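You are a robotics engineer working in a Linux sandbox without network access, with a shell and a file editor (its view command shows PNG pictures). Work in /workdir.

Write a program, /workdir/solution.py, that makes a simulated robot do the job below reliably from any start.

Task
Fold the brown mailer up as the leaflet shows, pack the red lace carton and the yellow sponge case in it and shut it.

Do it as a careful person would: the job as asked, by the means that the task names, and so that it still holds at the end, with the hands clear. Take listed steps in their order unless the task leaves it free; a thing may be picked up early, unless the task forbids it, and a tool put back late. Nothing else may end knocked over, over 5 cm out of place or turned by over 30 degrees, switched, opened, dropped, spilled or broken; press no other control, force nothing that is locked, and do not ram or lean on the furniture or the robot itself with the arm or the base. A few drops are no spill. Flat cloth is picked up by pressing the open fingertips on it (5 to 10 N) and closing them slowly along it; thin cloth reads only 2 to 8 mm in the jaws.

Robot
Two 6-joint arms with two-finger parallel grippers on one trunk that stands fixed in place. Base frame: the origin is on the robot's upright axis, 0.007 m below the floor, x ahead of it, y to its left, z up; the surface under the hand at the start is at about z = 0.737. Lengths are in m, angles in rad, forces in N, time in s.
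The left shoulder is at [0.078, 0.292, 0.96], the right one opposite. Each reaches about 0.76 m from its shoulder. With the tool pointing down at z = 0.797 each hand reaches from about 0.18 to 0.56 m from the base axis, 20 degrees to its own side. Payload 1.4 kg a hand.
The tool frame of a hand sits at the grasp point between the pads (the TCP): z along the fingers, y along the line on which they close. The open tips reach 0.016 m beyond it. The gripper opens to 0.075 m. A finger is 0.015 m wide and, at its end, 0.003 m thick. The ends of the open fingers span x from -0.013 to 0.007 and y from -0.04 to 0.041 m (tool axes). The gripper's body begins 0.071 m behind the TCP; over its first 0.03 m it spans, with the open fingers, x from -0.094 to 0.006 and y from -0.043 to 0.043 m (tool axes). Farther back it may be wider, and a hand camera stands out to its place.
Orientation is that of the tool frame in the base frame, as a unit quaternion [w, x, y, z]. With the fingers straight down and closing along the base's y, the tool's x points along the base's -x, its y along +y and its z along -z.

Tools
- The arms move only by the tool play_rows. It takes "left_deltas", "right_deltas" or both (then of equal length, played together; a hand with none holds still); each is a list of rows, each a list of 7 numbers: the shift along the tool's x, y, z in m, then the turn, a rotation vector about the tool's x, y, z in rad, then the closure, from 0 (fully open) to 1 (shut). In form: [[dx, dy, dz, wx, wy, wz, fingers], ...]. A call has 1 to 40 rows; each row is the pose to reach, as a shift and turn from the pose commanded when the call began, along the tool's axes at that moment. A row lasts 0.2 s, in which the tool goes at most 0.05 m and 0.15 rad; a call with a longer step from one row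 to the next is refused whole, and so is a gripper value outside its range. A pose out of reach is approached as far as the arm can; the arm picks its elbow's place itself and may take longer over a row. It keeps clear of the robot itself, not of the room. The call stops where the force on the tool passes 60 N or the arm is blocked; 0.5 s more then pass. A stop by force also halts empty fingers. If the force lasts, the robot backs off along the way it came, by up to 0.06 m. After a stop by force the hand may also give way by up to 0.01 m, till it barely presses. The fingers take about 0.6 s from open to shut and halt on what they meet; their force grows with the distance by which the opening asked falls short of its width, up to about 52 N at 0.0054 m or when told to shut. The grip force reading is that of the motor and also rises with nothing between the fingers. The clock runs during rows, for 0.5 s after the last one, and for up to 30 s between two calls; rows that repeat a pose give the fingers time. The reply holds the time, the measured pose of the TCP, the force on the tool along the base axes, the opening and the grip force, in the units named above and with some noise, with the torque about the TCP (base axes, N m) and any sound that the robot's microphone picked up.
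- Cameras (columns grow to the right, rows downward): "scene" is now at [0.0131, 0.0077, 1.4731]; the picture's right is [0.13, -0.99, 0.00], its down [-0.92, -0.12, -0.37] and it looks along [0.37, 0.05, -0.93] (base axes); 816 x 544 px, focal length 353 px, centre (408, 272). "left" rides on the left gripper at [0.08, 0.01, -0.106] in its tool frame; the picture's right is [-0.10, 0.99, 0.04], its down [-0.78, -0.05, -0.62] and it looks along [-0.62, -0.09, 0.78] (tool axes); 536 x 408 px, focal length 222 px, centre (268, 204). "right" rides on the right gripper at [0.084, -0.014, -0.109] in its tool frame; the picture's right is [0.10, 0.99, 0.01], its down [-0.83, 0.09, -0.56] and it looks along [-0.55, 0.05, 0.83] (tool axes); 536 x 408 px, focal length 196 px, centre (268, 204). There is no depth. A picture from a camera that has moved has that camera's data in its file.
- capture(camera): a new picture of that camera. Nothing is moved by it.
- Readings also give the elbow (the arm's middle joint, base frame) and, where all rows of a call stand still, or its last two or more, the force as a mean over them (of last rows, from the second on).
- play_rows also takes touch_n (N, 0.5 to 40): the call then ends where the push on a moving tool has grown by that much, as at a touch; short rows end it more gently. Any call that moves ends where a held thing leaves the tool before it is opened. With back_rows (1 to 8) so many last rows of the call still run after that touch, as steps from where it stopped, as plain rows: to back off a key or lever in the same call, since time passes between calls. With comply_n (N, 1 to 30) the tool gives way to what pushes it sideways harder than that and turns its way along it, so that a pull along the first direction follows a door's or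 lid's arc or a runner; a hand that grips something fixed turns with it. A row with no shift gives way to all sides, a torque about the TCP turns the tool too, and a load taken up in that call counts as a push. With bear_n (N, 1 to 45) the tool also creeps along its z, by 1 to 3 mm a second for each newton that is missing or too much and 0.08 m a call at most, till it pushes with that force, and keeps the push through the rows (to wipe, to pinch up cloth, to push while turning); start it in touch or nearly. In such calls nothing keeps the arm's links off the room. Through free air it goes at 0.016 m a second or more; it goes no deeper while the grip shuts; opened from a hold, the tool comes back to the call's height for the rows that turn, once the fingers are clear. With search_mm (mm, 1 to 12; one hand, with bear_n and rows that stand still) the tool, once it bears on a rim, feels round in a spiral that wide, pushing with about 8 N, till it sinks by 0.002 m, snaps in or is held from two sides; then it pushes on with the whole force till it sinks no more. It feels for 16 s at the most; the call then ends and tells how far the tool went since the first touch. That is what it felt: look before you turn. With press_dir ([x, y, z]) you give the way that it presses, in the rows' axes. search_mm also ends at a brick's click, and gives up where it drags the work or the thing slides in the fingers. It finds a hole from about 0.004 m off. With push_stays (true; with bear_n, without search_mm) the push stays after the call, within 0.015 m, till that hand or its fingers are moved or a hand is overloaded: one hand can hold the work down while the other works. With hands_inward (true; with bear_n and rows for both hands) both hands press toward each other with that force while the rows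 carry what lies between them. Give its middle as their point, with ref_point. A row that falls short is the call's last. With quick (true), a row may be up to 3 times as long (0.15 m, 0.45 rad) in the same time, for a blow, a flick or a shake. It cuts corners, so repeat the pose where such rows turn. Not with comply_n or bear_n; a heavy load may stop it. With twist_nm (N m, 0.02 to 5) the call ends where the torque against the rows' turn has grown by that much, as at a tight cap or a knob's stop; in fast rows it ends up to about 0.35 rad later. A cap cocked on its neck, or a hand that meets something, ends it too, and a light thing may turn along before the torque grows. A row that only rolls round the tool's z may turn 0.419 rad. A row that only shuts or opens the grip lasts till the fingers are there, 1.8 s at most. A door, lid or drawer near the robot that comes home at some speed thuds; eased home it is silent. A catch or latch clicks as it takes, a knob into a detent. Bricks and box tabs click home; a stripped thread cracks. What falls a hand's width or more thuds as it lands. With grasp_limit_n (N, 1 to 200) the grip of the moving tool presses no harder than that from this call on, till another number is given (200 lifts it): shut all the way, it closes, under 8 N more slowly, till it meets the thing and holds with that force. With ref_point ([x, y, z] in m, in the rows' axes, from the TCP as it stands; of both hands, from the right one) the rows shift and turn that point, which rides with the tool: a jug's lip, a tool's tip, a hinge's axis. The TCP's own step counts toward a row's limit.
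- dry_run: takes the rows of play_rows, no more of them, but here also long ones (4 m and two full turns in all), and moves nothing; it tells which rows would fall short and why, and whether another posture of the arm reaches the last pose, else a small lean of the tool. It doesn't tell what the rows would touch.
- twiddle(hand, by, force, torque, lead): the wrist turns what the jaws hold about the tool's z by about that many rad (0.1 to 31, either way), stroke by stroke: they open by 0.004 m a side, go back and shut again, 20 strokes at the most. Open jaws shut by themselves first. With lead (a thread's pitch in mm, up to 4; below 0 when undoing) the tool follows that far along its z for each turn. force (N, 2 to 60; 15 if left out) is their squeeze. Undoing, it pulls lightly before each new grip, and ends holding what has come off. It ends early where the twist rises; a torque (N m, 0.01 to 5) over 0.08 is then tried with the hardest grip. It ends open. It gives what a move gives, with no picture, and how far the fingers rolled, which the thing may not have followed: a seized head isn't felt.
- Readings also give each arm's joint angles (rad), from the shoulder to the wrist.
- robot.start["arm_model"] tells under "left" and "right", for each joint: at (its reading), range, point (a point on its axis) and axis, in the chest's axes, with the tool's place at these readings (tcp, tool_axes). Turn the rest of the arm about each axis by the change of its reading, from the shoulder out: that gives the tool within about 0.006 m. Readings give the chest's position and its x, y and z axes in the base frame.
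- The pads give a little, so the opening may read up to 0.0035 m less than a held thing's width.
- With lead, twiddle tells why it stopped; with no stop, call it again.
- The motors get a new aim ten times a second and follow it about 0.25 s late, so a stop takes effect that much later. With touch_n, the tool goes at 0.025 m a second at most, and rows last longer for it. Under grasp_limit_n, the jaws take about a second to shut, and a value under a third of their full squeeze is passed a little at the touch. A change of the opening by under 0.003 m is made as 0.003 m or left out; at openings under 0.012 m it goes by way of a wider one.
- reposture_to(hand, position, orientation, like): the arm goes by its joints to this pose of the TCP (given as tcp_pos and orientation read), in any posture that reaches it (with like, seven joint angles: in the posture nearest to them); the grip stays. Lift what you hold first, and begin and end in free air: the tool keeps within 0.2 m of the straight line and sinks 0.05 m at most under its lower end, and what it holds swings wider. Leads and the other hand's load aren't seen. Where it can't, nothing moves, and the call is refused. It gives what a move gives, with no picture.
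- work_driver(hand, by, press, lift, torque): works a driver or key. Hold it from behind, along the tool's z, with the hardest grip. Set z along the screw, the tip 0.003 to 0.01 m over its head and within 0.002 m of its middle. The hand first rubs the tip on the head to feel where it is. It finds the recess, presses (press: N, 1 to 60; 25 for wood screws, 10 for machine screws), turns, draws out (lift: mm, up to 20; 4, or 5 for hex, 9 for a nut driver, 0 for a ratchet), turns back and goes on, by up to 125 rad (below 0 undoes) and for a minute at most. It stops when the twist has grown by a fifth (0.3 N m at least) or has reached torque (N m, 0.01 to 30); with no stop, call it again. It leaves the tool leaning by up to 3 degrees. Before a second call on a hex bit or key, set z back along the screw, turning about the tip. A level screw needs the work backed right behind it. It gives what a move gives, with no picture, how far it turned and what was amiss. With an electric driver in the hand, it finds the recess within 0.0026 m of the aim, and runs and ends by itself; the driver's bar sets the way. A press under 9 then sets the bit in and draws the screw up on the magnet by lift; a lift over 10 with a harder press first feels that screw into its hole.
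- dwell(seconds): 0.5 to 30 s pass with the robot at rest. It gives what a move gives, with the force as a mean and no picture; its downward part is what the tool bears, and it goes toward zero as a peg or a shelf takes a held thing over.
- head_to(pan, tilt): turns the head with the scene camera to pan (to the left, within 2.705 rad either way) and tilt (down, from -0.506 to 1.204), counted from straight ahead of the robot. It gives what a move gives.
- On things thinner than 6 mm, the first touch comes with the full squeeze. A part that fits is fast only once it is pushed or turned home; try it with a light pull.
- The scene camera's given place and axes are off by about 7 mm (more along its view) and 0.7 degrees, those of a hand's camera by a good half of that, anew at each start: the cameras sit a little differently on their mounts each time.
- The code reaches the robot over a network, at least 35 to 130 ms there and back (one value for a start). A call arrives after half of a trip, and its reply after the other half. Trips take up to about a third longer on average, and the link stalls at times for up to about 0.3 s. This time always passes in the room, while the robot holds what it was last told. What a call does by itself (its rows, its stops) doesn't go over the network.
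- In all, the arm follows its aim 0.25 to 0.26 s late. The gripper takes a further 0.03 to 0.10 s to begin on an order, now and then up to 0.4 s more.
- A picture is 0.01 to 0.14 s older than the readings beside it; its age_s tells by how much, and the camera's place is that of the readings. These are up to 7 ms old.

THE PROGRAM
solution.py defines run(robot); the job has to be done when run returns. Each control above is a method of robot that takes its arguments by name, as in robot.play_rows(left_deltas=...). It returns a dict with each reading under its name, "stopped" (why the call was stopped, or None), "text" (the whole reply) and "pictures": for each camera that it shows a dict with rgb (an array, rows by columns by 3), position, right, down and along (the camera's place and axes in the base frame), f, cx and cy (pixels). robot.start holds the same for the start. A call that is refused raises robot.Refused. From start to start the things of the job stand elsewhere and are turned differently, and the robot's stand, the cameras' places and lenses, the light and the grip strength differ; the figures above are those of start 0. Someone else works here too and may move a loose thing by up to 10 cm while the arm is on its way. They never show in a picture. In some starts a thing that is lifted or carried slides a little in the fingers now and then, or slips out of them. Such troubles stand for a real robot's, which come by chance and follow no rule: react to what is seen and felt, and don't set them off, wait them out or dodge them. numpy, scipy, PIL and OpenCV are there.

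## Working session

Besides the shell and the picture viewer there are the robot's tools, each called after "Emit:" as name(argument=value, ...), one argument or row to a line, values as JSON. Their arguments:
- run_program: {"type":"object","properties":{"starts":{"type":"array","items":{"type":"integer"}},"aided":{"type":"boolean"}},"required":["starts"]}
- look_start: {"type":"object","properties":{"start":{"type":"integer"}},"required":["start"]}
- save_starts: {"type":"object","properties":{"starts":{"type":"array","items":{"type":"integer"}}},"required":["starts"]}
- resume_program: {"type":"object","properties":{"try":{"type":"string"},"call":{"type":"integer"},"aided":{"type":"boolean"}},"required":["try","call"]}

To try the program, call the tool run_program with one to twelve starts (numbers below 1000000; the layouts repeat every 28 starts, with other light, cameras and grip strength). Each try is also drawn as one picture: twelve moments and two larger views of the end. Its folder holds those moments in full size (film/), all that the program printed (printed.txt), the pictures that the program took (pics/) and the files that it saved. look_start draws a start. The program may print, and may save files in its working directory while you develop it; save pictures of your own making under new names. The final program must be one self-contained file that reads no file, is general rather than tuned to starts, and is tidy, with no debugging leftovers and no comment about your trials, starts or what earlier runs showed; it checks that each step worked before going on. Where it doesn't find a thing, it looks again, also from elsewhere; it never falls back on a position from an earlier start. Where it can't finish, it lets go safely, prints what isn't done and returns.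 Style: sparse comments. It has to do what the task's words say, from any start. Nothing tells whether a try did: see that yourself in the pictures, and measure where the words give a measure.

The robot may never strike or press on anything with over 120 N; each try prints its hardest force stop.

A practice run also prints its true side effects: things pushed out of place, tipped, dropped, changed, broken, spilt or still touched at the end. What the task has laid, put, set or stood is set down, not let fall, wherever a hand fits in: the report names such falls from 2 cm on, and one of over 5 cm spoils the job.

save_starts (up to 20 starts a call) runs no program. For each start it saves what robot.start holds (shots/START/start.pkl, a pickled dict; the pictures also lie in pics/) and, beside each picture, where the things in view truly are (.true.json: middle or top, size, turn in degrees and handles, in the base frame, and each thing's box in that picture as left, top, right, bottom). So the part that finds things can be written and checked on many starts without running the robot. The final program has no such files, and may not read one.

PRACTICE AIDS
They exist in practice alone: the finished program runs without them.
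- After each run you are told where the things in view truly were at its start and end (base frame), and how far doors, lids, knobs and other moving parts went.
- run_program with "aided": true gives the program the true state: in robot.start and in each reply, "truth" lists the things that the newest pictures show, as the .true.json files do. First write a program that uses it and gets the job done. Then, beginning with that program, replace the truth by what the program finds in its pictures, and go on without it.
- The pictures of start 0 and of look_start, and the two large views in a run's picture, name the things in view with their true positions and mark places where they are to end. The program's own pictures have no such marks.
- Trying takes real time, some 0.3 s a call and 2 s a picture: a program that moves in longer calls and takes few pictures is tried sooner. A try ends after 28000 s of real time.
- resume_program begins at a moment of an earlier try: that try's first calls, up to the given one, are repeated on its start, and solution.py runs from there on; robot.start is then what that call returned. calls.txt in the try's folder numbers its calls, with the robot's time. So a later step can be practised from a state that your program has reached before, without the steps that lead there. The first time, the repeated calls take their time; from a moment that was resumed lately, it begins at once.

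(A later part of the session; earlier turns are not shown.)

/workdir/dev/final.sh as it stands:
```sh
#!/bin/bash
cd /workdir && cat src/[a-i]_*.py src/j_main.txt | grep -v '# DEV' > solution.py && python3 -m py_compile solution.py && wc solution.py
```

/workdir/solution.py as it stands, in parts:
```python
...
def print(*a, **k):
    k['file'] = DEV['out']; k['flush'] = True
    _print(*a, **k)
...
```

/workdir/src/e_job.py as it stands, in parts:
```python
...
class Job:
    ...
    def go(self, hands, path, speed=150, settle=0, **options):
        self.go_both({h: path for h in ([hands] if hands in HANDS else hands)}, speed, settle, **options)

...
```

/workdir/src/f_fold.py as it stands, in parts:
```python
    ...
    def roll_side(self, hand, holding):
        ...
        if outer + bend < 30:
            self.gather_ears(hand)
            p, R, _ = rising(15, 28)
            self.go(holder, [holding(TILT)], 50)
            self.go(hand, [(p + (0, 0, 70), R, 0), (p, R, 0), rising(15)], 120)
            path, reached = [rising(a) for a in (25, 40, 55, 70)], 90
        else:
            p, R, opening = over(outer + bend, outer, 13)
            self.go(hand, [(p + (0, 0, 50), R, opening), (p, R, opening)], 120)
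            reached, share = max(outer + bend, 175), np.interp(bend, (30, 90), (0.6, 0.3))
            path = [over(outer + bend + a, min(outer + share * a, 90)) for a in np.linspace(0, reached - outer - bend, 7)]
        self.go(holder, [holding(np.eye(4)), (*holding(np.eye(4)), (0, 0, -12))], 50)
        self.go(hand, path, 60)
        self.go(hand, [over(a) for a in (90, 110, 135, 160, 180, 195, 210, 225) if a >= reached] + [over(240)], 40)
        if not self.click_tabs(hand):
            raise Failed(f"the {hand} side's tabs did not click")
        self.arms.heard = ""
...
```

```bash
cd /workdir && cat src/g_pack.py src/h_close.py
```

```text
    def find_item(self, item):
        table = pose((400, 0, self.world.box[2, 3]))
        for spot in ((320, 205, 960), (470, 330, 930), (250, 330, 950)):
            self.arms.move(AHEAD, {h: [(np.multiply(spot, (s, 1, 1)), aim(0, 0, 15), 0)] for h, s in SIDE.items()}, 220)
            for camera in ("scene", *HANDS):
                place = self.world.find_item(self.view(camera), item, table, 560)
                if place is not None:
                    return place
        raise Failed(f"the {item} is nowhere in view")

    def is_packed(self, item, place):
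        corners = [(x * ITEMS[item][0] / 2, y * ITEMS[item][1] / 2, 0) for x in (-1, 1) for y in (-1, 1)]
        return (abs(apply(inv(self.world.box) @ place, corners) - (0, 10, 0))[:, :2] < (88, 72)).all()

    def carry(self, hand, stations, speed=150, settle=0, **options):
        path = [(T[:3, 3] + (0, 0, up), T[:3, :3], opening) for T, up, opening in stations]
        self.arms.move(np.eye(4), {hand: path}, speed, settle, **options)

    def pick(self, hand, item, place, misses):
        """Lifts the item and gives the fingers' slant. They close no more than needed, since a carton is soft."""
        self.carry(hand, [(pose(place[:3, 3], self.arms.target(hand)[:3, :3]), 160, MAX_OPENING)], 200)
        for _ in range(3):
            self.carry(hand, [(best_grasp(hand, place, self.world.box)[1], 80, MAX_OPENING)], 200, 2)
            seen = self.world.find_item(self.view(hand), item, place, 130)
            if seen is None and not misses:
                return None
            was, place = place, place if seen is None else seen
            if np.linalg.norm(between(was, place)[:3]) < 25:
                break
        slant, grasp = best_grasp(hand, place, self.world.box)
        width = ITEMS[item][0 if self.world.item_width > 36 else 2]
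        self.carry(hand, [(grasp, 40, MAX_OPENING), (grasp, 22, MAX_OPENING)], 100)
        self.carry(hand, [(grasp, 0, MAX_OPENING)], 15, touch_n=12 + 8 * self.failures)
        for opening in width - SQUEEZE[item] - np.arange(0, 3, 0.4):
            self.carry(hand, [(grasp, 0, width + 10)], settle=1)
            self.carry(hand, [(grasp, 0, opening)], settle=1)
            if self.arms.reply[hand + "_gripper_force"] > 1.8:
                self.carry(hand, [(grasp, 15, opening)], 100)
                return slant
        self.carry(hand, [(grasp, 0, MAX_OPENING), (grasp, 40, MAX_OPENING)], 100)
        return None

    def set_down(self, hand, item, path, R):
        """Carries the item along the path, as long as it stays in the fingers, and lets go."""
        width = self.arms.opening[hand]
        for p in path:
            self.arms.slipped = False
            self.go(hand, [(p, R, width)], 120 if p[2] > 15 else 40)
            if self.arms.slipped and p[2] > 18:
                if self.world.find_item(self.view(hand), item, pose(self.arms.tip(hand)[:3, 3] - (0, 0, 8)), 20) is None:
                    break
        self.go(hand, [(p, R, width + 14)], settle=2)
        self.go(hand, [((p[0], p[1] - 15, 100), R, width + 14)], 100)

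    def pack(self, item):
        place, misses = np.eye(4), 0
        for _ in range(7):
            was, place = place, self.find_item(item)
            misses = min(misses + 1, 3) if np.linalg.norm(between(was, place)[:3]) < 20 else 0
            self.survey()
            print('item', item, (inv(self.world.box) @ place)[:2, 3], self.world.item_width)  # DEV
            if self.is_packed(item, place):
                return
            hand = "right" if (inv(self.world.box) @ place)[0, 3] > 0 else "left"
            slant = self.pick(hand, item, place, misses)
            print('item width', self.world.item_width)  # DEV
            x, y, _ = self.tip(hand)[:3, 3]
            if slant == PACKING_SLANT:
                back = 66 - ITEMS[item][1] / 2
                over = [(x, y, 85)] if x < 200 else [(190, -10, 25), (160, -10, 85)]
                down = [(40, 0, 85), (40, 5, 55), (40, 5, 18), (40, back, 15), (40, back, 9)]
                self.set_down(hand, item, over + down, aim(0, 0, slant))
            elif slant is not None:
                self.set_down(hand, item, [(250, 0, 25), (250, 0, 7)], aim(0, 0, slant))
            self.leave(*HANDS)
        raise Failed(f"the {item} could not be put in")

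    def pinch(self, hand, p, R, opening=36, approach=60):
        p = np.array(p, float)
        self.go(hand, [(p - approach * R[:, 2], R, opening), (p, R, opening)], 120)
        self.go(hand, [(p, R, 0)], settle=2)
        self.check_grip(hand, "card")

    def release(self, hand, opening=36, retreat=60):
        T = self.tip(hand)
        p, R = T[:3, 3], T[:3, :3]
        self.go(hand, [(p, R, self.arms.opening[hand]), (p, R, opening), (p, R, opening), (p - retreat * R[:, 2], R, opening)], 100)

    def crease_wing(self, hand, top):
        def finger(angle, radius=45, push=4, gap=1.5):
            R = rot([0, 0, -np.radians(min(angle, 90))]) @ aim(90, -40)
            R = lean(np.interp(angle, (30, 90, 145), (0, 15, 20))) @ R
            normal = np.array([sind(angle), cosd(angle), 0])
            point = (97, 68, 150) + radius * np.array([cosd(angle), -sind(angle), 0]) + gap * normal
            return touching(point, normal, R), R, 0, -push * normal

        self.go(hand, [finger(0, 110, 0, 22), finger(0, 45, 0, 22)])
        self.go(hand, [finger(a) for a in np.linspace(10, 90, 6)], 50)
        self.go(hand, [finger(a) for a in np.linspace(100, top, 5)], 50, 25)
        self.go(hand, [finger(a, push=0) for a in (120, 95, 70)] + [finger(60, 90, 0, 30)], 80)

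    def fold_wing(self, hand):
        wing = hand + " wing"
        self.survey()
        for top in (156, 166, 174):
            self.go(HANDS, [HIGH])
            self.pinch(OTHER[hand], (64, 69, 180), aim(90, -52), approach=75)
            self.crease_wing(hand, top)
            self.release(OTHER[hand], retreat=75)
            self.go(HANDS, [((200, -30, 170), aim(90, -45), 0)])
            if self.measure(wing, 88) > 83:
                return
        raise Failed(f"the {wing} springs back too far")

    def handier(self, p, R, *_):
        """The hand that reaches a waypoint with more to spare."""
        return max(HANDS, key=lambda h: joint_margin(joints_for(h, self.world.box @ sided(h, pose(p, R)) @ inv(TIP))))

    def see_tuck(self, *angles):
        self.world.expect("back", BACK, 0.3)
        guesses = [{"tuck": tuck, "lid": self.world.folds["lid"] + off} for tuck in angles for off in (0, -5, 5)]
        folds = self.survey(guesses[0], guesses[1:])
        return folds["lid"], folds["tuck"]

    def bend_tuck(self):
        def holding(lid, tuck):
            T = panel_pose("tuck", {"back": BACK, "lid": lid, "tuck": tuck})
            T = T @ pose((60, 288, 1.5), rot([-np.pi / 2, 0, 0]) @ aim(90, -42))
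            return T[:3, 3], T[:3, :3], 0

        hand, (lid, tuck) = self.handier(*holding(-29, 105)), self.see_tuck(0, 15, 30, 52)
        if tuck > 30:
            return
        self.go(hand, [((170, 0, 230), aim(90, -45), 36), ((130, 50, 230), aim(90, -45), 36)])
        self.pinch(OTHER[hand], *FRONT_RIM)
        self.pinch(hand, *holding(lid, tuck)[:2], approach=50)
        self.go(hand, [holding(-0.28 * a, a) for a in np.linspace(tuck + 15, 105, 7)], 60, 5)
        self.check_grip(hand, "tuck")
        self.go(hand, [holding(-10, 75), holding(10, 55)], 60)
        self.release(hand, retreat=50)
        self.release(OTHER[hand], retreat=90)
        self.go_both({hand: [((170, -20, 240), aim(90, -45), 36), SIDE_VIEW], OTHER[hand]: [SIDE_VIEW]})
        if self.see_tuck(52, 30, 15, 0)[1] < 20:
            raise Failed("the tuck took no set")

    def see_lid(self, hand, lid, tuck):
        """The angles of the lowered lid and its tuck, as a hand's camera sees them from the side."""
        self.go(hand, [SIDE_VIEW])
        self.world.loosen(10, 2)
        others = [{"lid": a, "tuck": t} for a in range(90, 9, -10) for t in (95, 78, 62, 45)]
        folds = self.survey({"lid": lid, "tuck": tuck}, others, hand)
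        return folds["lid"], folds["tuck"]

    def steady(self, hand):
        """Holds the box down by a side wall."""
        rim = (105, -15, 65), aim(0, -40, 10), 0
        self.go(hand, [shifted(rim, (50, 0, 55)), shifted(rim, (0, 0, 20))])
        self.go(hand, [rim, (*rim, (0, 0, -17))], 40)
        return [shifted(rim, (10, 0, 45)), SIDE_VIEW]

    def raise_lid(self, lid, tuck):
        """Lifts a lid that is half shut by the edge of its tuck."""
        def under(angle, gap=0):
            R = rot([np.radians(np.interp(angle, (0, 45), (25, 42))), 0, 0]) @ aim(90, -35)
            edge = apply(panel_pose("tuck", {"back": BACK, "lid": angle, "tuck": tuck}), (-25, 316, 0))
            return edge + 18 * R[:, 2] + (5 + gap) * R[:, 1], R, 0

        hand = self.handier(*under(lid))
        away = self.steady(OTHER[hand])
        self.go(hand, [shifted(under(lid, 14), (0, -12, 60)), shifted(under(lid, 14), (0, -12, 15)), under(lid, 12)])
        self.go(hand, [under(a) for a in np.linspace(lid, -25, 9)], 60, 15)
        self.go(hand, [under(20, 10), shifted(under(25, 10), (190, 0, 20))], 100)
        self.go_both({hand: [SIDE_VIEW], OTHER[hand]: away})

    def tuck_in(self, lid, tuck):
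        """Squeezes the tuck toward the lid, takes it down behind the front wall and lets it spring against that."""
        def closing(angle, push=0):
            R = rot([np.radians(np.interp(angle, (78, 87), (6, -6))), 0, 0]) @ aim(90, -32)
            point = apply(panel_pose("lid", {"back": BACK, "lid": angle}), (-60, 212, 0))
            return (point + MAX_OPENING / 2 * R[:, 1] - 4 * R[:, 0], R, MAX_OPENING,
                    (0, 0, -push), (0, -SIDE[hand] * MAX_OPENING / 2, 0))

        above = shifted(astride(lid, tuck, MAX_OPENING, ahead=8), (0, 0, 45))
        hand = self.handier(*astride(10, 117))
        away = self.steady(OTHER[hand])
        self.go(hand, [shifted(above, (230, -30, 0)), shifted(above, (90, 0, 0))])
        self.world.expect("tuck", tuck, 1)
        lid = self.survey({"lid": lid}, camera=hand)["lid"]
        start, low = astride(lid, tuck, 16), max(lid, 10)
        self.go(hand, [shifted(start, (0, 0, 35)), shifted(start, (0, 0, 8))], 80)
        forward = [(lid, tuck, 16), (max(lid, 14), tuck + 8, 14), (max(lid + 8, 24), max(tuck + 14, 72), 12)]
        back = [(max(lid + 3, 19), 88, 8), (low, 100, 5), (low, 110), (low, 117)]
        self.go(hand, [astride(*stage) for stage in forward], 20)
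        self.tuck = max(tuck, 62)
        self.go(hand, [(*astride(*stage), (0, 2.5, -2)) for stage in back], 15)
        if np.linalg.norm(self.tip(hand)[1:3, 3] - astride(*back[-1])[0][1:]) > 16:
            raise Failed("the finger slid off the tuck")
        self.go(hand, [(*astride(a, 118, radius=39), (0, 2, -3)) for a in np.linspace(low + 10, 77, 7)], 50)
        if self.arms.force(hand)[2] > 20:
            raise Failed("the lid is caught on a wall")
        self.go(hand, [closing(78, 4), closing(81, 6), closing(86, 9), closing(90, 9)], 25)
        self.robot.dwell(seconds=20)
        self.go_both({hand: [shifted(closing(90), (0, 0, 40)), SIDE_VIEW], OTHER[hand]: away}, 80)

    def find_lid(self):
        self.go(HANDS, [SIDE_VIEW])
        self.world.expect("back", BACK, 0.3)
        self.world.expect("tuck", self.tuck, 1)
        lid = self.measure("lid", min(self.world.folds["lid"], 60), top=60)
        if lid > 22:
            lid, tuck = self.see_lid(self.near, lid, self.tuck)
            self.tuck = np.clip(tuck, 42, 72)
        return lid, self.tuck

    def looks_shut(self, hand):
        lids = [{"lid": a} for a in (90, 81, 75, 65)]
        return self.see_lid(hand, 88, 92)[0] > 74 and self.world.likeliest(self.view(hand), lids) is lids[0]

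    def shut_lid(self):
        hand, R = self.near, aim(90, -35)
        lid, tuck = self.find_lid()
        if 28 < lid < 68:
            self.raise_lid(lid, tuck)
            self.world.expect("lid", 10, 6)
            lid, tuck = self.find_lid()
        if lid < 68:
            self.tuck_in(lid, tuck)
            self.survey({"lid": 88, "tuck": 92})
            if self.see_lid(hand, 84, 95)[0] < 72:
                raise Failed("the tuck came out again")
        self.go(hand, [((15, -45, 115), R, 0)])
        self.go(hand, [((15, -45, 66), R, 0), ((15, -45, 64), R, 0, (0, 0, -10))], 40, 20 + 100 * self.failures)
        height = self.tip(hand)[2, 3]
        self.go(hand, [((15, -45, 115), R, 0), SIDE_VIEW], 100)
        self.survey({"lid": 90, "tuck": 90})
        if height > 69 or not self.looks_shut(hand):
            raise Failed("the lid does not stay shut")
```

```bash
cd /workdir && python3 - <<'E'
p='src/f_fold.py'; s=open(p).read()
old="self.go(hand, [(p + (0, 0, 50), R, opening), (p, R, opening)], 120)"
assert s.count(old)==1
s=s.replace(old,"self.go(hand, [(p + (0, 0, 50), R, opening), (p, R, opening)], 120, grasp_limit_n=200)")
open(p,'w').write(s)
E
cat dev/x_g.py | cut -c1-220; cat dev/gx.sh; echo; cat dev/grips4.py | cut -c1-200
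```

```text
def run(robot):
    def b(j):
        def rep(t):
            r=j.robot.capture(camera='scene'); f=dev_names(r['truth']); print('REP',t,r['time_s'] if 'time_s' in r else '',f.get('lid'),f.get('tuck'))
        for _ in range(2): j.robot.dwell(seconds=30)
        rep('held')
        T=j.tip('right')
        j.go('right',[(T[:3,3],T[:3,:3],75),(T[:3,3]+(0,0,70),T[:3,:3],75),SIDE_VIEW],80)
        rep('released')
        for s in (5,10,30): j.robot.dwell(seconds=s); rep(s)
    dev_run(robot,('099_start147',267),b)
#!/bin/bash
cd /workdir; (cat dev/x_c.py; echo "RES=$1; N=$2"; echo "$3") > dev/x_tmp.py; dev/build.sh x_tmp.py

import sys,glob,re,pickle
sys.path.insert(0,'/workdir')
import numpy as np
from solution import *
import builtins; print=builtins.print
rows=[]
for d in sorted(glob.glob('/workdir/runs/*_start*')):
    k=int(d.split('/')[-1][:3])
    if not (64<k<90 or k in (99,105)): continue
    try: log=pickle.load(open(d+'/log.pkl','rb')); t=open(d+'/log.txt').read(); first=int(re.search(r'#(\d+)',t)[1])
    except: continue
    w=World(log[0][3]); h='left'
    for e in log:
        if e[0]!='play' or e[1]<first or len(e[5])!=len(w.x): continue
        r=e[2]; c=[x for x in r.get('truth',[]) if 'lace carton' in x['name']]
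        if not c or not 0.035<r[h+'_width']<0.047: continue
        w.x=e[5]; T=w.true_tcp(h,tcp_reading(r,h))@TIP; p=apply(inv(w.box),T[:3,3])
        if abs(p[0])<60 and p[2]>40:
            off=apply(inv(w.box),1000*np.array(c[0]['centre']))-p
            rows.append((off[2],'%s %.1f/%.0f z%.0f y%.0f t%s%s'%(d.split('/')[-1].replace('_start','_'),1000*r[h+'_width'],r[h+'_gripper_force'],off[2],off[1],c[0].get('tilt'),'!'*('crack' in t)))); 
print('; '.join(r[1] for r in sorted(rows)))
```

```bash
cd /workdir && grep -l -i 'crack' runs/*/log.txt runs/*/printed.txt runs/*/calls.txt 2>/dev/null | tr '\n' ' '; echo; for f in $(grep -l -i 'crack' runs/*/log.txt); do echo "--- $f"; grep -i -B2 -m1 'crack' $f | cut -c1-170; done | head -70; cat dev/x_c.py | cut -c1-220
```

```text
runs/049_start13/log.txt runs/065_start0/log.txt runs/066_start0/log.txt runs/067_start0/log.txt runs/072_start10/log.txt runs/078_start20/log.txt runs/078_start25/log.txt runs/078_start26/log.txt runs/079_start20/log.txt runs/080_start20/log.txt runs/105_start152/log.txt runs/106_start152/log.txt runs/107_start152/log.txt runs/108_start152/log.txt runs/111_start20/log.txt runs/112_start20/log.txt runs/113_start20/log.txt runs/114_start0/log.txt runs/115_start0/log.txt runs/120_start152/log.txt runs/121_start20/log.txt runs/128_start20/log.txt runs/129_start285/log.txt runs/133_start285/log.txt runs/134_start152/log.txt 
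--- runs/049_start13/log.txt
#201 t436 | L [-30,-5,123] e[0,3,2] F[-3,-6,-1] w45 
#202 t438 | L [-27,-2,15] e[3,6,4] F[-1,-2,3] w45 BOX[0.413,0.008,0.734] -94.0 1 lid=-7 the left forearm leant on something, up to 21 N
#203 t440 | L [-29,-5,14] e[1,3,3] F[-2,-4,1] w58 BOX[0.413,0.008,0.737] -94.0 3 lid=-3 heard: crack
--- runs/065_start0/log.txt
  TRUE [0.387, 0.015, 0.739] -88.0 tilt 0 Lbe=90 Louter=90 Ltop=92 Linner=88 Rfe=90 Router=90 Rtop=91
#165 t360 | L [-419,-83,9] e[1,1,1] F[2,-4,3] w75 
#166 t364 | L [-420,-84,9] e[1,0,1] F[1,0,0] w38  heard: crack
--- runs/066_start0/log.txt
  TRUE [0.387, 0.015, 0.739] -88.0 tilt 0 front=89 back=89 Lfe=90 Lbe=90 Louter=90 Ltop=92 Linner=88
#179 t382 | L [-248,-2,10] e[0,-1,2] F[-1,0,4] w75 
#180 t387 | L [-248,-2,9] e[0,-2,1] F[0,0,0] w42  heard: crack
--- runs/067_start0/log.txt
  TRUE [0.387, 0.015, 0.739] -88.0 tilt 0 Louter=90 Ltop=92 Linner=88 Rfe=90 Router=90 Rtop=91
(3, -5) w 43.1 f 3.9 [] [{'centre': [0.295, 0.432, 0.746], 'size': [0.11, 0.046, 0.018], 'yaw': -166.0, 'tilt': 0}]
#176 t387 | L [-419,-83,4] e[1,0,1] F[0,-1,-1] w42  heard: crack
--- runs/072_start10/log.txt
  TRUE [0.377, -0.057, 0.722] -93.0 tilt 0 Lbe=90 Louter=90 Ltop=88 Linner=92 Rtop=91
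#190 t402 | L [-343,32,5] e[0,-3,-3] F[1,-2,2] w75 
#191 t406 | L [-343,32,5] e[0,-3,-3] F[0,-1,0] w40  heard: crack
--- runs/078_start20/log.txt
  TRUE [0.38, 0.002, 0.724] -88.0 tilt 0 Lbe=90 Louter=90 Ltop=91 Linner=88 Rfe=90 Rtop=91
#179 t394 | L [-365,87,8] e[-1,0,0] F[0,-5,3] w75 
#180 t396 | L [-365,87,8] e[-2,0,0] F[-1,-1,0] w44  heard: crack stopped in row 5 (left hand): the held thing left the tool; the commanded pose is now the measured one
--- runs/078_start25/log.txt
  TRUE [0.386, -0.015, 0.727] -94.0 tilt 0 Lbe=90 Louter=90 Ltop=90 Linner=89
#172 t376 | L [-369,-24,7] e[1,-1,-1] F[1,0,2] w75 
#173 t378 | L [-370,-23,8] e[0,0,0] F[0,-2,1] w44  heard: crack stopped in row 5 (left hand): the held thing left the tool; the commanded pose is now the measured one
--- runs/078_start26/log.txt
  TRUE [0.385, 0.002, 0.725] -88.0 tilt 0 Lbe=90 Louter=90 Ltop=91 Linner=89 Rtop=90
#182 t410 | L [-359,-45,8] e[0,0,0] F[0,0,3] w75 
#183 t412 | L [-358,-45,8] e[1,0,0] F[0,1,-1] w45  heard: crack stopped in row 5 (left hand): the held thing left the tool; the commanded pose is now the measured one
--- runs/079_start20/log.txt
#188 t406 | L [-365,86,8] e[-1,-1,0] F[0,-1,0] w44  stopped in row 3 (left hand): the held thing left the tool; the commanded pose is now the measured one
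> op48.1 w47.5 g0.0  | op44.6 w44.5 g11.6 
#191 t409 | L [-364,88,9] e[0,1,1] F[0,0,3] w44  heard: crack stopped in row 3 (left hand): the held thing left the tool; the commanded pose is now the measured one
--- runs/080_start20/log.txt
> on 52 45.8:46.1/g0 45.6:46.1/g0 45.6:46.1/g0 45.4:45.5/g2 45.4:45.7/g2 45.2:45.4/g4 45.2:45.7/g2
#251 t510 | L [-363,87,8] e[0,0,0] F[-1,-2,0] w45  stopped in row 3 (left hand): the held thing left the tool; the commanded pose is now the measured one
#254 t514 | L [-365,87,8] e[-1,0,0] F[1,3,-1] w46  heard: crack
--- runs/105_start152/log.txt
#200 t457 | L [-345,-64,8] e[0,0,0] F[-1,0,3] w75 
#201 t458 | L [-344,-64,8] e[0,-1,0] F[0,-1,0] w56 
#202 t460 | L [-345,-63,8] e[-1,0,0] F[-1,1,1] w46  heard: crack
--- runs/106_start152/log.txt
#282 t569 | L [-345,-63,8] e[0,-1,0] F[-2,1,-1] w46  heard: crack
--- runs/107_start152/log.txt
#238 t509 | L [-345,-64,8] e[0,-1,0] F[0,1,1] w33  heard: crack
--- runs/108_start152/log.txt
#504 t891 | L [-345,-65,9] e[-1,0,1] F[0,1,0] w44  heard: crack stopped in row 4 (left hand): the held thing left the tool; the commanded pose is now the measured one
--- runs/111_start20/log.txt
#185 t404 | L [-364,89,9] e[-1,1,1] F[-1,0,2] w44  heard: crack stopped in row 2 (left hand): the held thing left the tool; the commanded pose is now the measured one
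--- runs/112_start20/log.txt
#184 t399 | L [-366,86,11] e[-2,-1,0] F[0,-2,0] w46  heard: crack
--- runs/113_start20/log.txt
#183 t400 | L [-365,87,8] e[-1,0,0] F[0,1,0] w37  heard: crack stopped in row 4 (left hand): the held thing left the tool; the commanded pose is now the measured one
--- runs/114_start0/log.txt
#172 t367 | L [-420,-84,1] e[0,0,1] F[1,0,1] w43  stopped in row 3 (left hand): the held thing left the tool; the commanded pose is now the measured one
> deep 0.9 44 42.9/4/2.7s 44.0/0/1.7s 44.0/0/1.6s 44.0/0/1.7s 44.0/0/1.7s
#187 t386 | L [-432,-38,1] e[-1,-1,1] F[0,-2,-1] w41  heard: crack stopped in row 2 (left hand): the held thing left the tool; the commanded pose is now the measured one
--- runs/115_start0/log.txt
> 45.5 F26 47.1/6/1.1s>46.0/1/1.3s F28 47.3/7/1.1s>46.0/0/1.2s F26 47.3/8/1.2s>46.0/0/1.3s
#184 t391 | L [-419,-83,3] e[2,1,-1] F[0,2,-2] w45  heard: crack
--- runs/120_start152/log.txt
#236 t511 | L [-345,-63,8] e[0,0,0] F[0,0,1] w46  heard: crack
--- runs/121_start20/log.txt
#189 t416 | L [-364,85,9] e[0,0,1] F[0,-3,1] w42  heard: crack
--- runs/128_start20/log.txt
#181 t397 | L [-365,86,8] e[-2,-1,0] F[0,0,0] w44  heard: crack stopped in row 2 (left hand): the held thing left the tool; the commanded pose is now the measured one
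--- runs/129_start285/log.txt
def body(j):
    DEV["j"]=j
    h='left'; T0=j.arms.target(h); rng=np.random.default_rng(1); DEV["verbose"]=False; S=DEV["S"]={"T":T0}
    def cl(o,n=1,dz=0,**k):
        t=j.arms.reply['time_s']
        try: j.carry(h,[(S["T"],dz,o)],settle=n,**k)
        except Failed as e: return 'FAIL'
        r=j.arms.reply
        return '%.1f/%.0f/%.1fs%s'%(j.arms.width(h),r[h+'_gripper_force'],r['time_s']-t,'CRACK'*('crack' in j.arms.heard))
    out=[]
    for i in range(N):
        if i: S['T']=nudged(T0,np.r_[T0[:3,1]*rng.uniform(-2,2),0,0,np.radians(rng.uniform(-1.5,1.5))])
        out.append(strategy(cl,i))
        if 'crack' in j.arms.heard: break
    for k in range(0,len(out),30):
        v=np.array([[float(x) for x in re.findall(r'[0-9.]+',o)] for o in out[k:k+30] if o!='FAIL'])
        print('>',k,'w',np.percentile(v[:,0],[0,50,100]),'F',np.percentile(v[:,1],[0,50,100]),'t',np.percentile(v[:,2],[0,50,100]))
    print('>',len(out),*out[-4:])
def run(robot): dev_run(robot,RES,body)
```

```bash
cd /workdir && dev/final.sh && grep -n 'DEV\|dev_\|print(\|open(\|pickle\|\.dev\b' solution.py; python3 -m pyflakes solution.py 2>&1 | head; python3 - <<'E'
import re,ast
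s=open('/workdir/solution.py').read()
t=ast.parse(s)
names=[n.name for n in ast.walk(t) if isinstance(n,(ast.FunctionDef,ast.ClassDef))]
names+=[x.id for n in t.body if isinstance(n,ast.Assign) for tg in n.targets for x in ast.walk(tg) if isinstance(x,ast.Name)]
print([n for n in set(names) if len(re.findall(r'\b'+n+r'\b',s))<2])
print(max(map(len,s.splitlines())))
E
sed -n 1,30p solution.py; cp solution.py /tmp/solution_144.py; rm -rf /tmp/src_144; cp -r src /tmp/src_144
```

```text
 1459  8588 70158 solution.py
1456:            print(f"Could not {name}: {trouble}.")
1457:            print("Not done:", "; ".join(left for left, *_ in steps[done:]))
python3.13: No module named pyflakes
['run']
132
"""Folds the mailer, packs the carton and the case in it and shuts it.

Lengths are in mm; poses are 4x4 matrices. The box frame has its origin on the
table under the middle of the mailer's floor, X to the right, Y toward the lid.
"""
import re

import cv2
import numpy as np
from scipy.ndimage import map_coordinates
from scipy.optimize import least_squares
from scipy.spatial.transform import Rotation

HANDS = ("left", "right")
SIDE = {"left": -1, "right": 1}
OTHER = {"left": "right", "right": "left"}
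MAX_OPENING = 75.0
ITEMS = {"carton": (46, 110, 18), "case": (48, 96, 18)}


class Failed(Exception):
    pass


def sind(a):
    return np.sin(np.radians(a))


def cosd(a):
    return np.cos(np.radians(a))
```

Emit:
run_program(
  starts=[304,305,306,307,308,309,310,311,312,313,314,315],
)

```text
start 304: the program ran to its end; ended at 662 s after 298 calls; force stops 0; side effects: none; picture: runs/144_start304/film.png
truly, at the start (base frame, m): brown mailer middle [0.313, 0.054, 0.723], turned -63.0 degrees; red lace carton middle [0.358, 0.349, 0.731], turned -138.0 degrees; brown mailer inside top [0.317, 0.056, 0.725], turned -63.0 degrees; yellow sponge case middle [0.409, -0.373, 0.731], turned 83.0 degrees; brown mailer right front ear middle [0.289, -0.11, 0.723], turned to -0.0 degrees (shut 90.0, open 0.0); brown mailer right outer wall middle [0.377, -0.07, 0.723], turned to 0.0 degrees (shut 90.0, open 0.0); brown mailer right wall top middle [0.393, -0.101, 0.723], turned to 0.0 degrees (shut 90.0, open 0.0); brown mailer right inner wall middle [0.409, -0.132, 0.723], turned to 0.0 degrees (shut 90.0, open 0.0); brown mailer front wall middle [0.226, 0.01, 0.723], turned to 0.0 degrees (shut 90.0, open 0.0); brown mailer left outer wall middle [0.25, 0.179, 0.723], turned to 0.0 degrees (shut 90.0, open 0.0); brown mailer left wall top middle [0.234, 0.21, 0.723], turned to 0.0 degrees (shut 90.0, open 0.0); brown mailer left back ear middle [0.338, 0.219, 0.723], turned to 0.0 degrees (shut 90.0, open 0.0); brown mailer right back ear middle [0.461, -0.021, 0.723], turned to 0.0 degrees (shut 90.0, open 0.0); brown mailer left inner wall middle [0.218, 0.241, 0.723], turned to 0.0 degrees (shut 90.0, open 0.0); brown mailer left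 front ear middle [0.166, 0.13, 0.723], turned to -0.0 degrees (shut 90.0, open 0.0); brown mailer back wall middle [0.401, 0.099, 0.723], turned to -0.0 degrees (shut 90.0, open 0.0)
truly, at the end (base frame, m): red lace carton middle [0.414, 0.041, 0.734], turned -178.0 degrees; brown mailer right wall top middle [0.408, -0.104, 0.786], turned to 91.9 degrees (shut 90.0, open 0.0); brown mailer left wall top middle [0.403, 0.106, 0.786], turned to 90.8 degrees (shut 90.0, open 0.0); brown mailer right outer wall middle [0.408, -0.107, 0.755], turned to 89.6 degrees (shut 90.0, open 0.0); brown mailer right inner wall middle [0.408, -0.1, 0.755], turned to 87.4 degrees (shut 90.0, open 0.0); brown mailer right lid wing middle [0.407, -0.096, 0.76], turned to 89.1 degrees (shut 90.0, open 0.0); brown mailer left outer wall middle [0.403, 0.11, 0.755], turned to 89.6 degrees (shut 90.0, open 0.0); brown mailer left inner wall middle [0.403, 0.102, 0.755], turned to 88.6 degrees (shut 90.0, open 0.0); brown mailer left lid wing middle [0.402, 0.098, 0.76], turned to 89.1 degrees (shut 90.0, open 0.0); lace stud middle [0.622, 0.429, 0.738], turned -88.0 degrees; lace stud middle [0.623, 0.387, 0.738], turned -88.0 degrees; lace stud middle [0.62, 0.471, 0.738], turned -88.0 degrees; lace stud middle [0.625, 0.303, 0.738], turned -88.0 degrees; lace holder middle [0.654, 0.388, 0.729], turned -88.0 degrees; brown mailer front wall middle [0.338, -0.001, 0.754], turned to 89.2 degrees (shut 90.0, open 0.0); brown mailer lid middle [0.406, 0.001, 0.784], turned to 90.9 degrees (shut 90.0, open 0.0)
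truly, parts that move: brown mailer right front ear turns from 90 (shut) to 0 (open) degrees: -0 at the start, -53.7 to 148.3 on the way, 89.6 at the end; brown mailer right outer wall turns from 90 (shut) to 0 (open) degrees: 0 at the start, -0.1 to 90.4 on the way, 89.6 at the end; brown mailer right wall top turns from 90 (shut) to 0 (open) degrees: 0 at the start, 0 to 99.2 on the way, 91.9 at the end; brown mailer right inner wall turns from 90 (shut) to 0 (open) degrees: 0 at the start, 0 to 111.2 on the way, 87.4 at the end; brown mailer front wall turns from 90 (shut) to 0 (open) degrees: 0 at the start, 0 to 153.5 on the way, 89.2 at the end; brown mailer left outer wall turns from 90 (shut) to 0 (open) degrees: 0 at the start, -0.2 to 90.4 on the way, 89.6 at the end; brown mailer left wall top turns from 90 (shut) to 0 (open) degrees: 0 at the start, 0 to 98.6 on the way, 90.8 at the end; brown mailer left back ear turns from 90 (shut) to 0 (open) degrees: 0 at the start, 0 to 150.1 on the way, 89.6 at the end

start 305: the program ran to its end; ended at 673 s after 306 calls; force stops 0; side effects: none; picture: runs/144_start305/film.png
truly, at the start (base frame, m): brown mailer middle [0.339, -0.026, 0.727], turned -68.0 degrees; red lace carton middle [0.396, 0.353, 0.735], turned 77.0 degrees; brown mailer inside top [0.342, -0.025, 0.729], turned -68.0 degrees; yellow sponge case middle [0.34, -0.44, 0.735], turned 33.0 degrees; brown mailer right front ear middle [0.298, -0.187, 0.727], turned to -0.0 degrees (shut 90.0, open 0.0); brown mailer right wall top middle [0.403, -0.189, 0.727], turned to 0.0 degrees (shut 90.0, open 0.0); brown mailer right outer wall middle [0.39, -0.156, 0.727], turned to 0.0 degrees (shut 90.0, open 0.0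); brown mailer right inner wall middle [0.416, -0.22, 0.727], turned to 0.0 degrees (shut 90.0, open 0.0); brown mailer left outer wall middle [0.287, 0.104, 0.727], turned to 0.0 degrees (shut 90.0, open 0.0); brown mailer left front ear middle [0.199, 0.064, 0.727], turned to -0.0 degrees (shut 90.0, open 0.0); brown mailer left wall top middle [0.274, 0.137, 0.727], turned to 0.0 degrees (shut 90.0, open 0.0); brown mailer left inner wall middle [0.261, 0.168, 0.727], turned to 0.0 degrees (shut 90.0, open 0.0); brown mailer front wall middle [0.248, -0.062, 0.727], turned to 0.0 degrees (shut 90.0, open 0.0); brown mailer right back ear middle [0.478, -0.116, 0.727], turned to 0.0 degrees (shut 90.0, open 0.0); brown mailer left back ear middle [0.379, 0.135, 0.727], turned to 0.0 degrees (shut 90.0, open 0.0); brown mailer back wall middle [0.43, 0.01, 0.727], turned to -0.0 degrees (shut 90.0, open 0.0)
truly, at the end (base frame, m): red lace carton middle [0.426, 0.021, 0.738], turned -3.0 degrees; brown mailer right wall top middle [0.408, -0.124, 0.79], turned to 91.3 degrees (shut 90.0, open 0.0); brown mailer right outer wall middle [0.408, -0.127, 0.759], turned to 89.6 degrees (shut 90.0, open 0.0); brown mailer right inner wall middle [0.408, -0.12, 0.759], turned to 88.0 degrees (shut 90.0, open 0.0); brown mailer right lid wing middle [0.408, -0.116, 0.764], turned to 89.1 degrees (shut 90.0, open 0.0); brown mailer left wall top middle [0.42, 0.086, 0.79], turned to 89.5 degrees (shut 90.0, open 0.0); brown mailer left outer wall middle [0.42, 0.09, 0.759], turned to 89.6 degrees (shut 90.0, open 0.0); brown mailer left inner wall middle [0.42, 0.082, 0.759], turned to 89.8 degrees (shut 90.0, open 0.0); lace stud middle [0.633, 0.379, 0.743], turned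 -91.0 degrees; lace stud middle [0.634, 0.421, 0.743], turned -91.0 degrees; lace stud middle [0.633, 0.337, 0.743], turned -91.0 degrees; orange elastic lace middle [0.664, 0.378, 0.743]; orange elastic lace middle [0.665, 0.42, 0.743]; orange elastic lace middle [0.664, 0.336, 0.743]; lace holder middle [0.664, 0.336, 0.733], turned -91.0 degrees; red t-shirt middle [0.683, -0.415, 0.758], its own corners (two of the hem, then the upper outer ends) [[0.604, -0.418, 0.727], [0.676, -0.41, 0.727], [0.731, -0.514, 0.727], [0.629, -0.337, 0.727]], the middle of its top edge [0.766, -0.438, 0.731], 20% lying open
truly, parts that move: brown mailer right front ear turns from 90 (shut) to 0 (open) degrees: -0 at the start, -50 to 149.2 on the way, 89.6 at the end; brown mailer right wall top turns from 90 (shut) to 0 (open) degrees: 0 at the start, 0 to 98.8 on the way, 91.3 at the end; brown mailer right outer wall turns from 90 (shut) to 0 (open) degrees: 0 at the start, -0.8 to 90.4 on the way, 89.6 at the end; brown mailer right inner wall turns from 90 (shut) to 0 (open) degrees: 0 at the start, 0 to 112.9 on the way, 88 at the end; brown mailer left outer wall turns from 90 (shut) to 0 (open) degrees: 0 at the start, -0.2 to 90.4 on the way, 89.6 at the end; brown mailer left front ear turns from 90 (shut) to 0 (open) degrees: -0 at the start, -50 to 146.7 on the way, 89.6 at the end; brown mailer left wall top turns from 90 (shut) to 0 (open) degrees: 0 at the start, 0 to 91.6 on the way, 89.5 at the end; brown mailer left inner wall turns from 90 (shut) to 0 (open) degrees: 0 at the start, 0 to 111.5 on the way, 89.8 at the end

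start 306: the program ran to its end; ended at 681 s after 311 calls; force stops 1, the hardest at 60 N; side effects: none; picture: runs/144_start306/film.png
truly, at the start (base frame, m): brown mailer middle [0.359, -0.021, 0.725], turned -50.0 degrees; red lace carton middle [0.343, 0.351, 0.732], turned -39.0 degrees; brown mailer inside top [0.362, -0.019, 0.726], turned -50.0 degrees; yellow sponge case middle [0.404, -0.387, 0.732], turned -86.0 degrees; brown mailer left back ear middle [0.346, 0.144, 0.725], turned to 0.0 degrees (shut 90.0, open 0.0); brown mailer left outer wall middle [0.268, 0.086, 0.725], turned to 0.0 degrees (shut 90.0, open 0.0); brown mailer left wall top middle [0.246, 0.112, 0.725], turned to 0.0 degrees (shut 90.0, open 0.0); brown mailer left inner wall middle [0.224, 0.139, 0.725], turned to 0.0 degrees (shut 90.0, open 0.0); brown mailer left lid wing middle [0.431, 0.197, 0.725], turned to 0.0 degrees (shut 90.0, open 0.0); brown mailer back wall middle [0.434, 0.042, 0.725], turned to -0.0 degrees (shut 90.0, open 0.0); brown mailer left front ear middle [0.198, 0.019, 0.725], turned to -0.0 degrees (shut 90.0, open 0.0); brown mailer front wall middle [0.284, -0.084, 0.725], turned to 0.0 degrees (shut 90.0, open 0.0); brown mailer right front ear middle [0.372, -0.187, 0.725], turned to -0.0 degrees (shut 90.0, open 0.0); brown mailer lid middle [0.507, 0.104, 0.725], turned to 0.0 degrees (shut 90.0, open 0.0); brown mailer right outer wall middle [0.449, -0.128, 0.725], turned to 0.0 degrees (shut 90.0, open 0.0); brown mailer right wall top middle [0.472, -0.155, 0.725], turned to 0.0 degrees (shut 90.0, open 0.0)
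truly, at the end (base frame, m): red lace carton middle [0.396, 0.042, 0.735], turned -2.0 degrees; brown mailer right wall top middle [0.383, -0.101, 0.788], turned to 91.7 degrees (shut 90.0, open 0.0); brown mailer left wall top middle [0.388, 0.109, 0.788], turned to 93.5 degrees (shut 90.0, open 0.0); brown mailer right outer wall middle [0.383, -0.105, 0.757], turned to 89.6 degrees (shut 90.0, open 0.0); brown mailer left outer wall middle [0.388, 0.112, 0.757], turned to 89.6 degrees (shut 90.0, open 0.0); brown mailer right inner wall middle [0.383, -0.097, 0.757], turned to 87.7 degrees (shut 90.0, open 0.0); brown mailer right lid wing middle [0.383, -0.093, 0.762], turned to 89.1 degrees (shut 90.0, open 0.0); brown mailer left inner wall middle [0.388, 0.105, 0.757], turned to 85.9 degrees (shut 90.0, open 0.0); brown mailer left lid wing middle [0.388, 0.101, 0.762], turned to 89.0 degrees (shut 90.0, open 0.0); lace stud middle [0.614, 0.418, 0.74], turned -85.0 degrees; lace stud middle [0.611, 0.459, 0.74], turned -85.0 degrees; lace stud middle [0.618, 0.376, 0.74], turned -85.0 degrees; lace stud middle [0.622, 0.334, 0.74], turned -85.0 degrees; lace stud middle [0.626, 0.292, 0.74], turned -85.0 degrees; orange elastic lace middle [0.645, 0.42, 0.74]; orange elastic lace middle [0.641, 0.462, 0.74]
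truly, parts that move: brown mailer left back ear turns from 90 (shut) to 0 (open) degrees: 0 at the start, 0 to 150.8 on the way, 89.6 at the end; brown mailer left outer wall turns from 90 (shut) to 0 (open) degrees: 0 at the start, -0.1 to 90.4 on the way, 89.6 at the end; brown mailer left wall top turns from 90 (shut) to 0 (open) degrees: 0 at the start, 0 to 99.3 on the way, 93.5 at the end; brown mailer left inner wall turns from 90 (shut) to 0 (open) degrees: 0 at the start, 0 to 99.6 on the way, 85.9 at the end; brown mailer left lid wing turns from 90 (shut) to 0 (open) degrees: 0 at the start, 0 to 151.2 on the way, 89 at the end; brown mailer back wall turns from 90 (shut) to 0 (open) degrees: -0 at the start, -0.5 to 91.2 on the way, 91 at the end; brown mailer left front ear turns from 90 (shut) to 0 (open) degrees: -0 at the start, -61.1 to 147.7 on the way, 89.6 at the end; brown mailer front wall turns from 90 (shut) to 0 (open) degrees: 0 at the start, 0 to 155.7 on the way, 89.3 at the end

start 307: the program ran to its end; ended at 644 s after 296 calls; force stops 0; side effects: none; picture: runs/144_start307/film.png
truly, at the start (base frame, m): brown mailer middle [0.358, -0.015, 0.741], turned -80.0 degrees; red lace carton middle [0.299, 0.344, 0.748], turned -145.0 degrees; brown mailer inside top [0.362, -0.014, 0.742], turned -80.0 degrees; yellow sponge case middle [0.403, -0.311, 0.748], turned -123.0 degrees; brown mailer left wall top middle [0.327, 0.158, 0.741], turned to 0.0 degrees (shut 90.0, open 0.0); brown mailer left inner wall middle [0.321, 0.191, 0.741], turned to 0.0 degrees (shut 90.0, open 0.0); brown mailer left outer wall middle [0.333, 0.123, 0.741], turned to 0.0 degrees (shut 90.0, open 0.0); brown mailer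 left back ear middle [0.43, 0.135, 0.741], turned to 0.0 degrees (shut 90.0, open 0.0); brown mailer left front ear middle [0.239, 0.101, 0.741], turned to -0.0 degrees (shut 90.0, open 0.0); brown mailer right front ear middle [0.287, -0.164, 0.741], turned to -0.0 degrees (shut 90.0, open 0.0); brown mailer right outer wall middle [0.383, -0.152, 0.741], turned to 0.0 degrees (shut 90.0, open 0.0); brown mailer right wall top middle [0.389, -0.187, 0.741], turned to 0.0 degrees (shut 90.0, open 0.0); brown mailer left lid wing middle [0.53, 0.139, 0.741], turned to 0.0 degrees (shut 90.0, open 0.0); brown mailer front wall middle [0.262, -0.032, 0.741], turned to 0.0 degrees (shut 90.0, open 0.0); brown mailer right inner wall middle [0.395, -0.22, 0.741], turned to 0.0 degrees (shut 90.0, open 0.0); brown mailer back wall middle [0.455, 0.003, 0.741], turned to -0.0 degrees (shut 90.0, open 0.0)
truly, at the end (base frame, m): brown mailer middle [0.412, 0.01, 0.741], turned -90.0 degrees; red lace carton middle [0.421, 0.051, 0.751], turned -179.0 degrees; brown mailer left wall top middle [0.412, 0.116, 0.804], turned to 92.9 degrees (shut 90.0, open 0.0); brown mailer right wall top middle [0.413, -0.095, 0.804], turned to 90.3 degrees (shut 90.0, open 0.0); lace stud middle [0.59, 0.443, 0.756], turned -83.0 degrees; lace stud middle [0.595, 0.401, 0.756], turned -83.0 degrees; brown mailer left outer wall middle [0.412, 0.119, 0.772], turned to 89.6 degrees (shut 90.0, open 0.0); brown mailer right outer wall middle [0.413, -0.098, 0.772], turned to 89.6 degrees (shut 90.0, open 0.0); lace stud middle [0.6, 0.36, 0.756], turned -83.0 degrees; brown mailer left inner wall middle [0.412, 0.112, 0.772], turned to 86.5 degrees (shut 90.0, open 0.0); brown mailer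 left lid wing middle [0.411, 0.108, 0.778], turned to 89.0 degrees (shut 90.0, open 0.0); brown mailer right inner wall middle [0.413, -0.091, 0.773], turned to 89.1 degrees (shut 90.0, open 0.0); brown mailer right lid wing middle [0.412, -0.087, 0.778], turned to 89.1 degrees (shut 90.0, open 0.0); lace stud middle [0.605, 0.318, 0.756], turned -83.0 degrees; brown mailer right back ear middle [0.449, -0.094, 0.77], turned to 89.6 degrees (shut 90.0, open 0.0); orange elastic lace middle [0.626, 0.405, 0.756]
truly, parts that move: brown mailer left wall top turns from 90 (shut) to 0 (open) degrees: 0 at the start, 0 to 99.2 on the way, 92.9 at the end; brown mailer left inner wall turns from 90 (shut) to 0 (open) degrees: 0 at the start, 0 to 111.3 on the way, 86.5 at the end; brown mailer left outer wall turns from 90 (shut) to 0 (open) degrees: 0 at the start, 0 to 90.4 on the way, 89.6 at the end; brown mailer left back ear turns from 90 (shut) to 0 (open) degrees: 0 at the start, 0 to 149.6 on the way, 89.6 at the end; brown mailer left front ear turns from 90 (shut) to 0 (open) degrees: -0 at the start, -44.8 to 148 on the way, 89.6 at the end; brown mailer right front ear turns from 90 (shut) to 0 (open) degrees: -0 at the start, -44.8 to 148 on the way, 89.6 at the end; brown mailer right outer wall turns from 90 (shut) to 0 (open) degrees: 0 at the start, -0.1 to 90.3 on the way, 89.6 at the end; brown mailer right wall top turns from 90 (shut) to 0 (open) degrees: 0 at the start, 0 to 97.6 on the way, 90.3 at the end

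start 308: the program ran to its end; ended at 659 s after 305 calls; force stops 0; side effects: none; picture: runs/144_start308/film.png
truly, at the start (base frame, m): brown mailer middle [0.301, 0.052, 0.739], turned -75.0 degrees; red lace carton middle [0.296, 0.432, 0.746], turned -166.0 degrees; brown mailer inside top [0.305, 0.053, 0.74], turned -75.0 degrees; yellow sponge case middle [0.34, -0.282, 0.746], turned 173.0 degrees; brown mailer right front ear middle [0.243, -0.104, 0.739], turned to -0.0 degrees (shut 90.0, open 0.0); brown mailer right outer wall middle [0.338, -0.083, 0.739], turned to 0.0 degrees (shut 90.0, open 0.0); brown mailer front wall middle [0.207, 0.026, 0.739], turned to 0.0 degrees (shut 90.0, open 0.0); brown mailer right wall top middle [0.347, -0.117, 0.739], turned to 0.0 degrees (shut 90.0, open 0.0); brown mailer right inner wall middle [0.356, -0.15, 0.739], turned to 0.0 degrees (shut 90.0, open 0.0); brown mailer left back ear middle [0.359, 0.207, 0.739], turned to 0.0 degrees (shut 90.0, open 0.0); brown mailer right back ear middle [0.43, -0.053, 0.739], turned to 0.0 degrees (shut 90.0, open 0.0); brown mailer left wall top middle [0.255, 0.22, 0.739], turned to 0.0 degrees (shut 90.0, open 0.0); brown mailer left outer wall middle [0.264, 0.187, 0.739], turned to 0.0 degrees (shut 90.0, open 0.0); brown mailer back wall middle [0.396, 0.078, 0.739], turned to -0.0 degrees (shut 90.0, open 0.0); brown mailer left inner wall middle [0.246, 0.253, 0.739], turned to 0.0 degrees (shut 90.0, open 0.0); brown mailer left lid wing middle [0.458, 0.22, 0.739], turned to 0.0 degrees (shut 90.0, open 0.0)
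truly, at the end (base frame, m): brown mailer left wall top middle [0.427, 0.123, 0.802], turned to 91.9 degrees (shut 90.0, open 0.0); lace stud middle [0.577, 0.36, 0.754], turned -84.0 degrees; brown mailer left outer wall middle [0.427, 0.127, 0.771], turned to 89.6 degrees (shut 90.0, open 0.0); brown mailer left inner wall middle [0.427, 0.119, 0.771], turned to 87.4 degrees (shut 90.0, open 0.0); brown mailer left lid wing middle [0.426, 0.115, 0.776], turned to 89.1 degrees (shut 90.0, open 0.0); brown mailer right wall top middle [0.425, -0.087, 0.802], turned to 91.4 degrees (shut 90.0, open 0.0); lace holder middle [0.599, 0.447, 0.744], turned -84.0 degrees; orange elastic lace middle [0.608, 0.364, 0.754]; brown mailer right outer wall middle [0.425, -0.091, 0.771], turned to 89.6 degrees (shut 90.0, open 0.0); brown mailer right inner wall middle [0.425, -0.083, 0.771], turned to 87.9 degrees (shut 90.0, open 0.0); brown mailer right lid wing middle [0.424, -0.079, 0.776], turned to 89.1 degrees (shut 90.0, open 0.0); lace stud middle [0.634, 0.409, 0.754], turned 96.0 degrees; brown mailer front wall middle [0.359, 0.019, 0.77], turned to 89.2 degrees (shut 90.0, open 0.0); brown mailer lid middle [0.426, 0.018, 0.799], turned to 90.9 degrees (shut 90.0, open 0.0)
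truly, parts that move: brown mailer right front ear turns from 90 (shut) to 0 (open) degrees: -0 at the start, -28.5 to 147.9 on the way, 89.6 at the end; brown mailer right outer wall turns from 90 (shut) to 0 (open) degrees: 0 at the start, 0 to 90.4 on the way, 89.6 at the end; brown mailer front wall turns from 90 (shut) to 0 (open) degrees: 0 at the start, 0 to 147.2 on the way, 89.2 at the end; brown mailer right wall top turns from 90 (shut) to 0 (open) degrees: 0 at the start, 0 to 96.2 on the way, 91.4 at the end; brown mailer right inner wall turns from 90 (shut) to 0 (open) degrees: 0 at the start, 0 to 111.1 on the way, 87.9 at the end; brown mailer left back ear turns from 90 (shut) to 0 (open) degrees: 0 at the start, -0.1 to 146.7 on the way, 89.6 at the end; brown mailer right back ear turns from 90 (shut) to 0 (open) degrees: 0 at the start, 0 to 148.1 on the way, 89.6 at the end; brown mailer left wall top turns from 90 (shut) to 0 (open) degrees: 0 at the start, 0 to 99.1 on the way, 91.9 at the end

start 309: the program ran to its end; ended at 627 s after 285 calls; force stops 0; side effects: none; picture: runs/144_start309/film.png
truly, at the start (base frame, m): brown mailer middle [0.351, -0.013, 0.734], turned -95.0 degrees; red lace carton middle [0.405, 0.379, 0.741], turned 86.0 degrees; brown mailer inside top [0.355, -0.013, 0.735], turned -95.0 degrees; yellow sponge case middle [0.34, -0.344, 0.741], turned -156.0 degrees; brown mailer left front ear middle [0.266, 0.129, 0.734], turned to -0.0 degrees (shut 90.0, open 0.0); brown mailer left outer wall middle [0.363, 0.126, 0.734], turned to 0.0 degrees (shut 90.0, open 0.0); brown mailer left wall top middle [0.366, 0.161, 0.734], turned to 0.0 degrees (shut 90.0, open 0.0); brown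 mailer left inner wall middle [0.369, 0.195, 0.734], turned to 0.0 degrees (shut 90.0, open 0.0); brown mailer front wall middle [0.254, -0.005, 0.734], turned to 0.0 degrees (shut 90.0, open 0.0); brown mailer left back ear middle [0.459, 0.113, 0.734], turned to 0.0 degrees (shut 90.0, open 0.0); brown mailer right outer wall middle [0.339, -0.153, 0.734], turned to 0.0 degrees (shut 90.0, open 0.0); brown mailer right front ear middle [0.243, -0.139, 0.734], turned to -0.0 degrees (shut 90.0, open 0.0); brown mailer right wall top middle [0.336, -0.187, 0.734], turned to 0.0 degrees (shut 90.0, open 0.0); brown mailer right inner wall middle [0.333, -0.222, 0.734], turned to 0.0 degrees (shut 90.0, open 0.0); brown mailer back wall middle [0.449, -0.021, 0.734], turned to -0.0 degrees (shut 90.0, open 0.0); brown mailer right back ear middle [0.436, -0.156, 0.734], turned to 0.0 degrees (shut 90.0, open 0.0)
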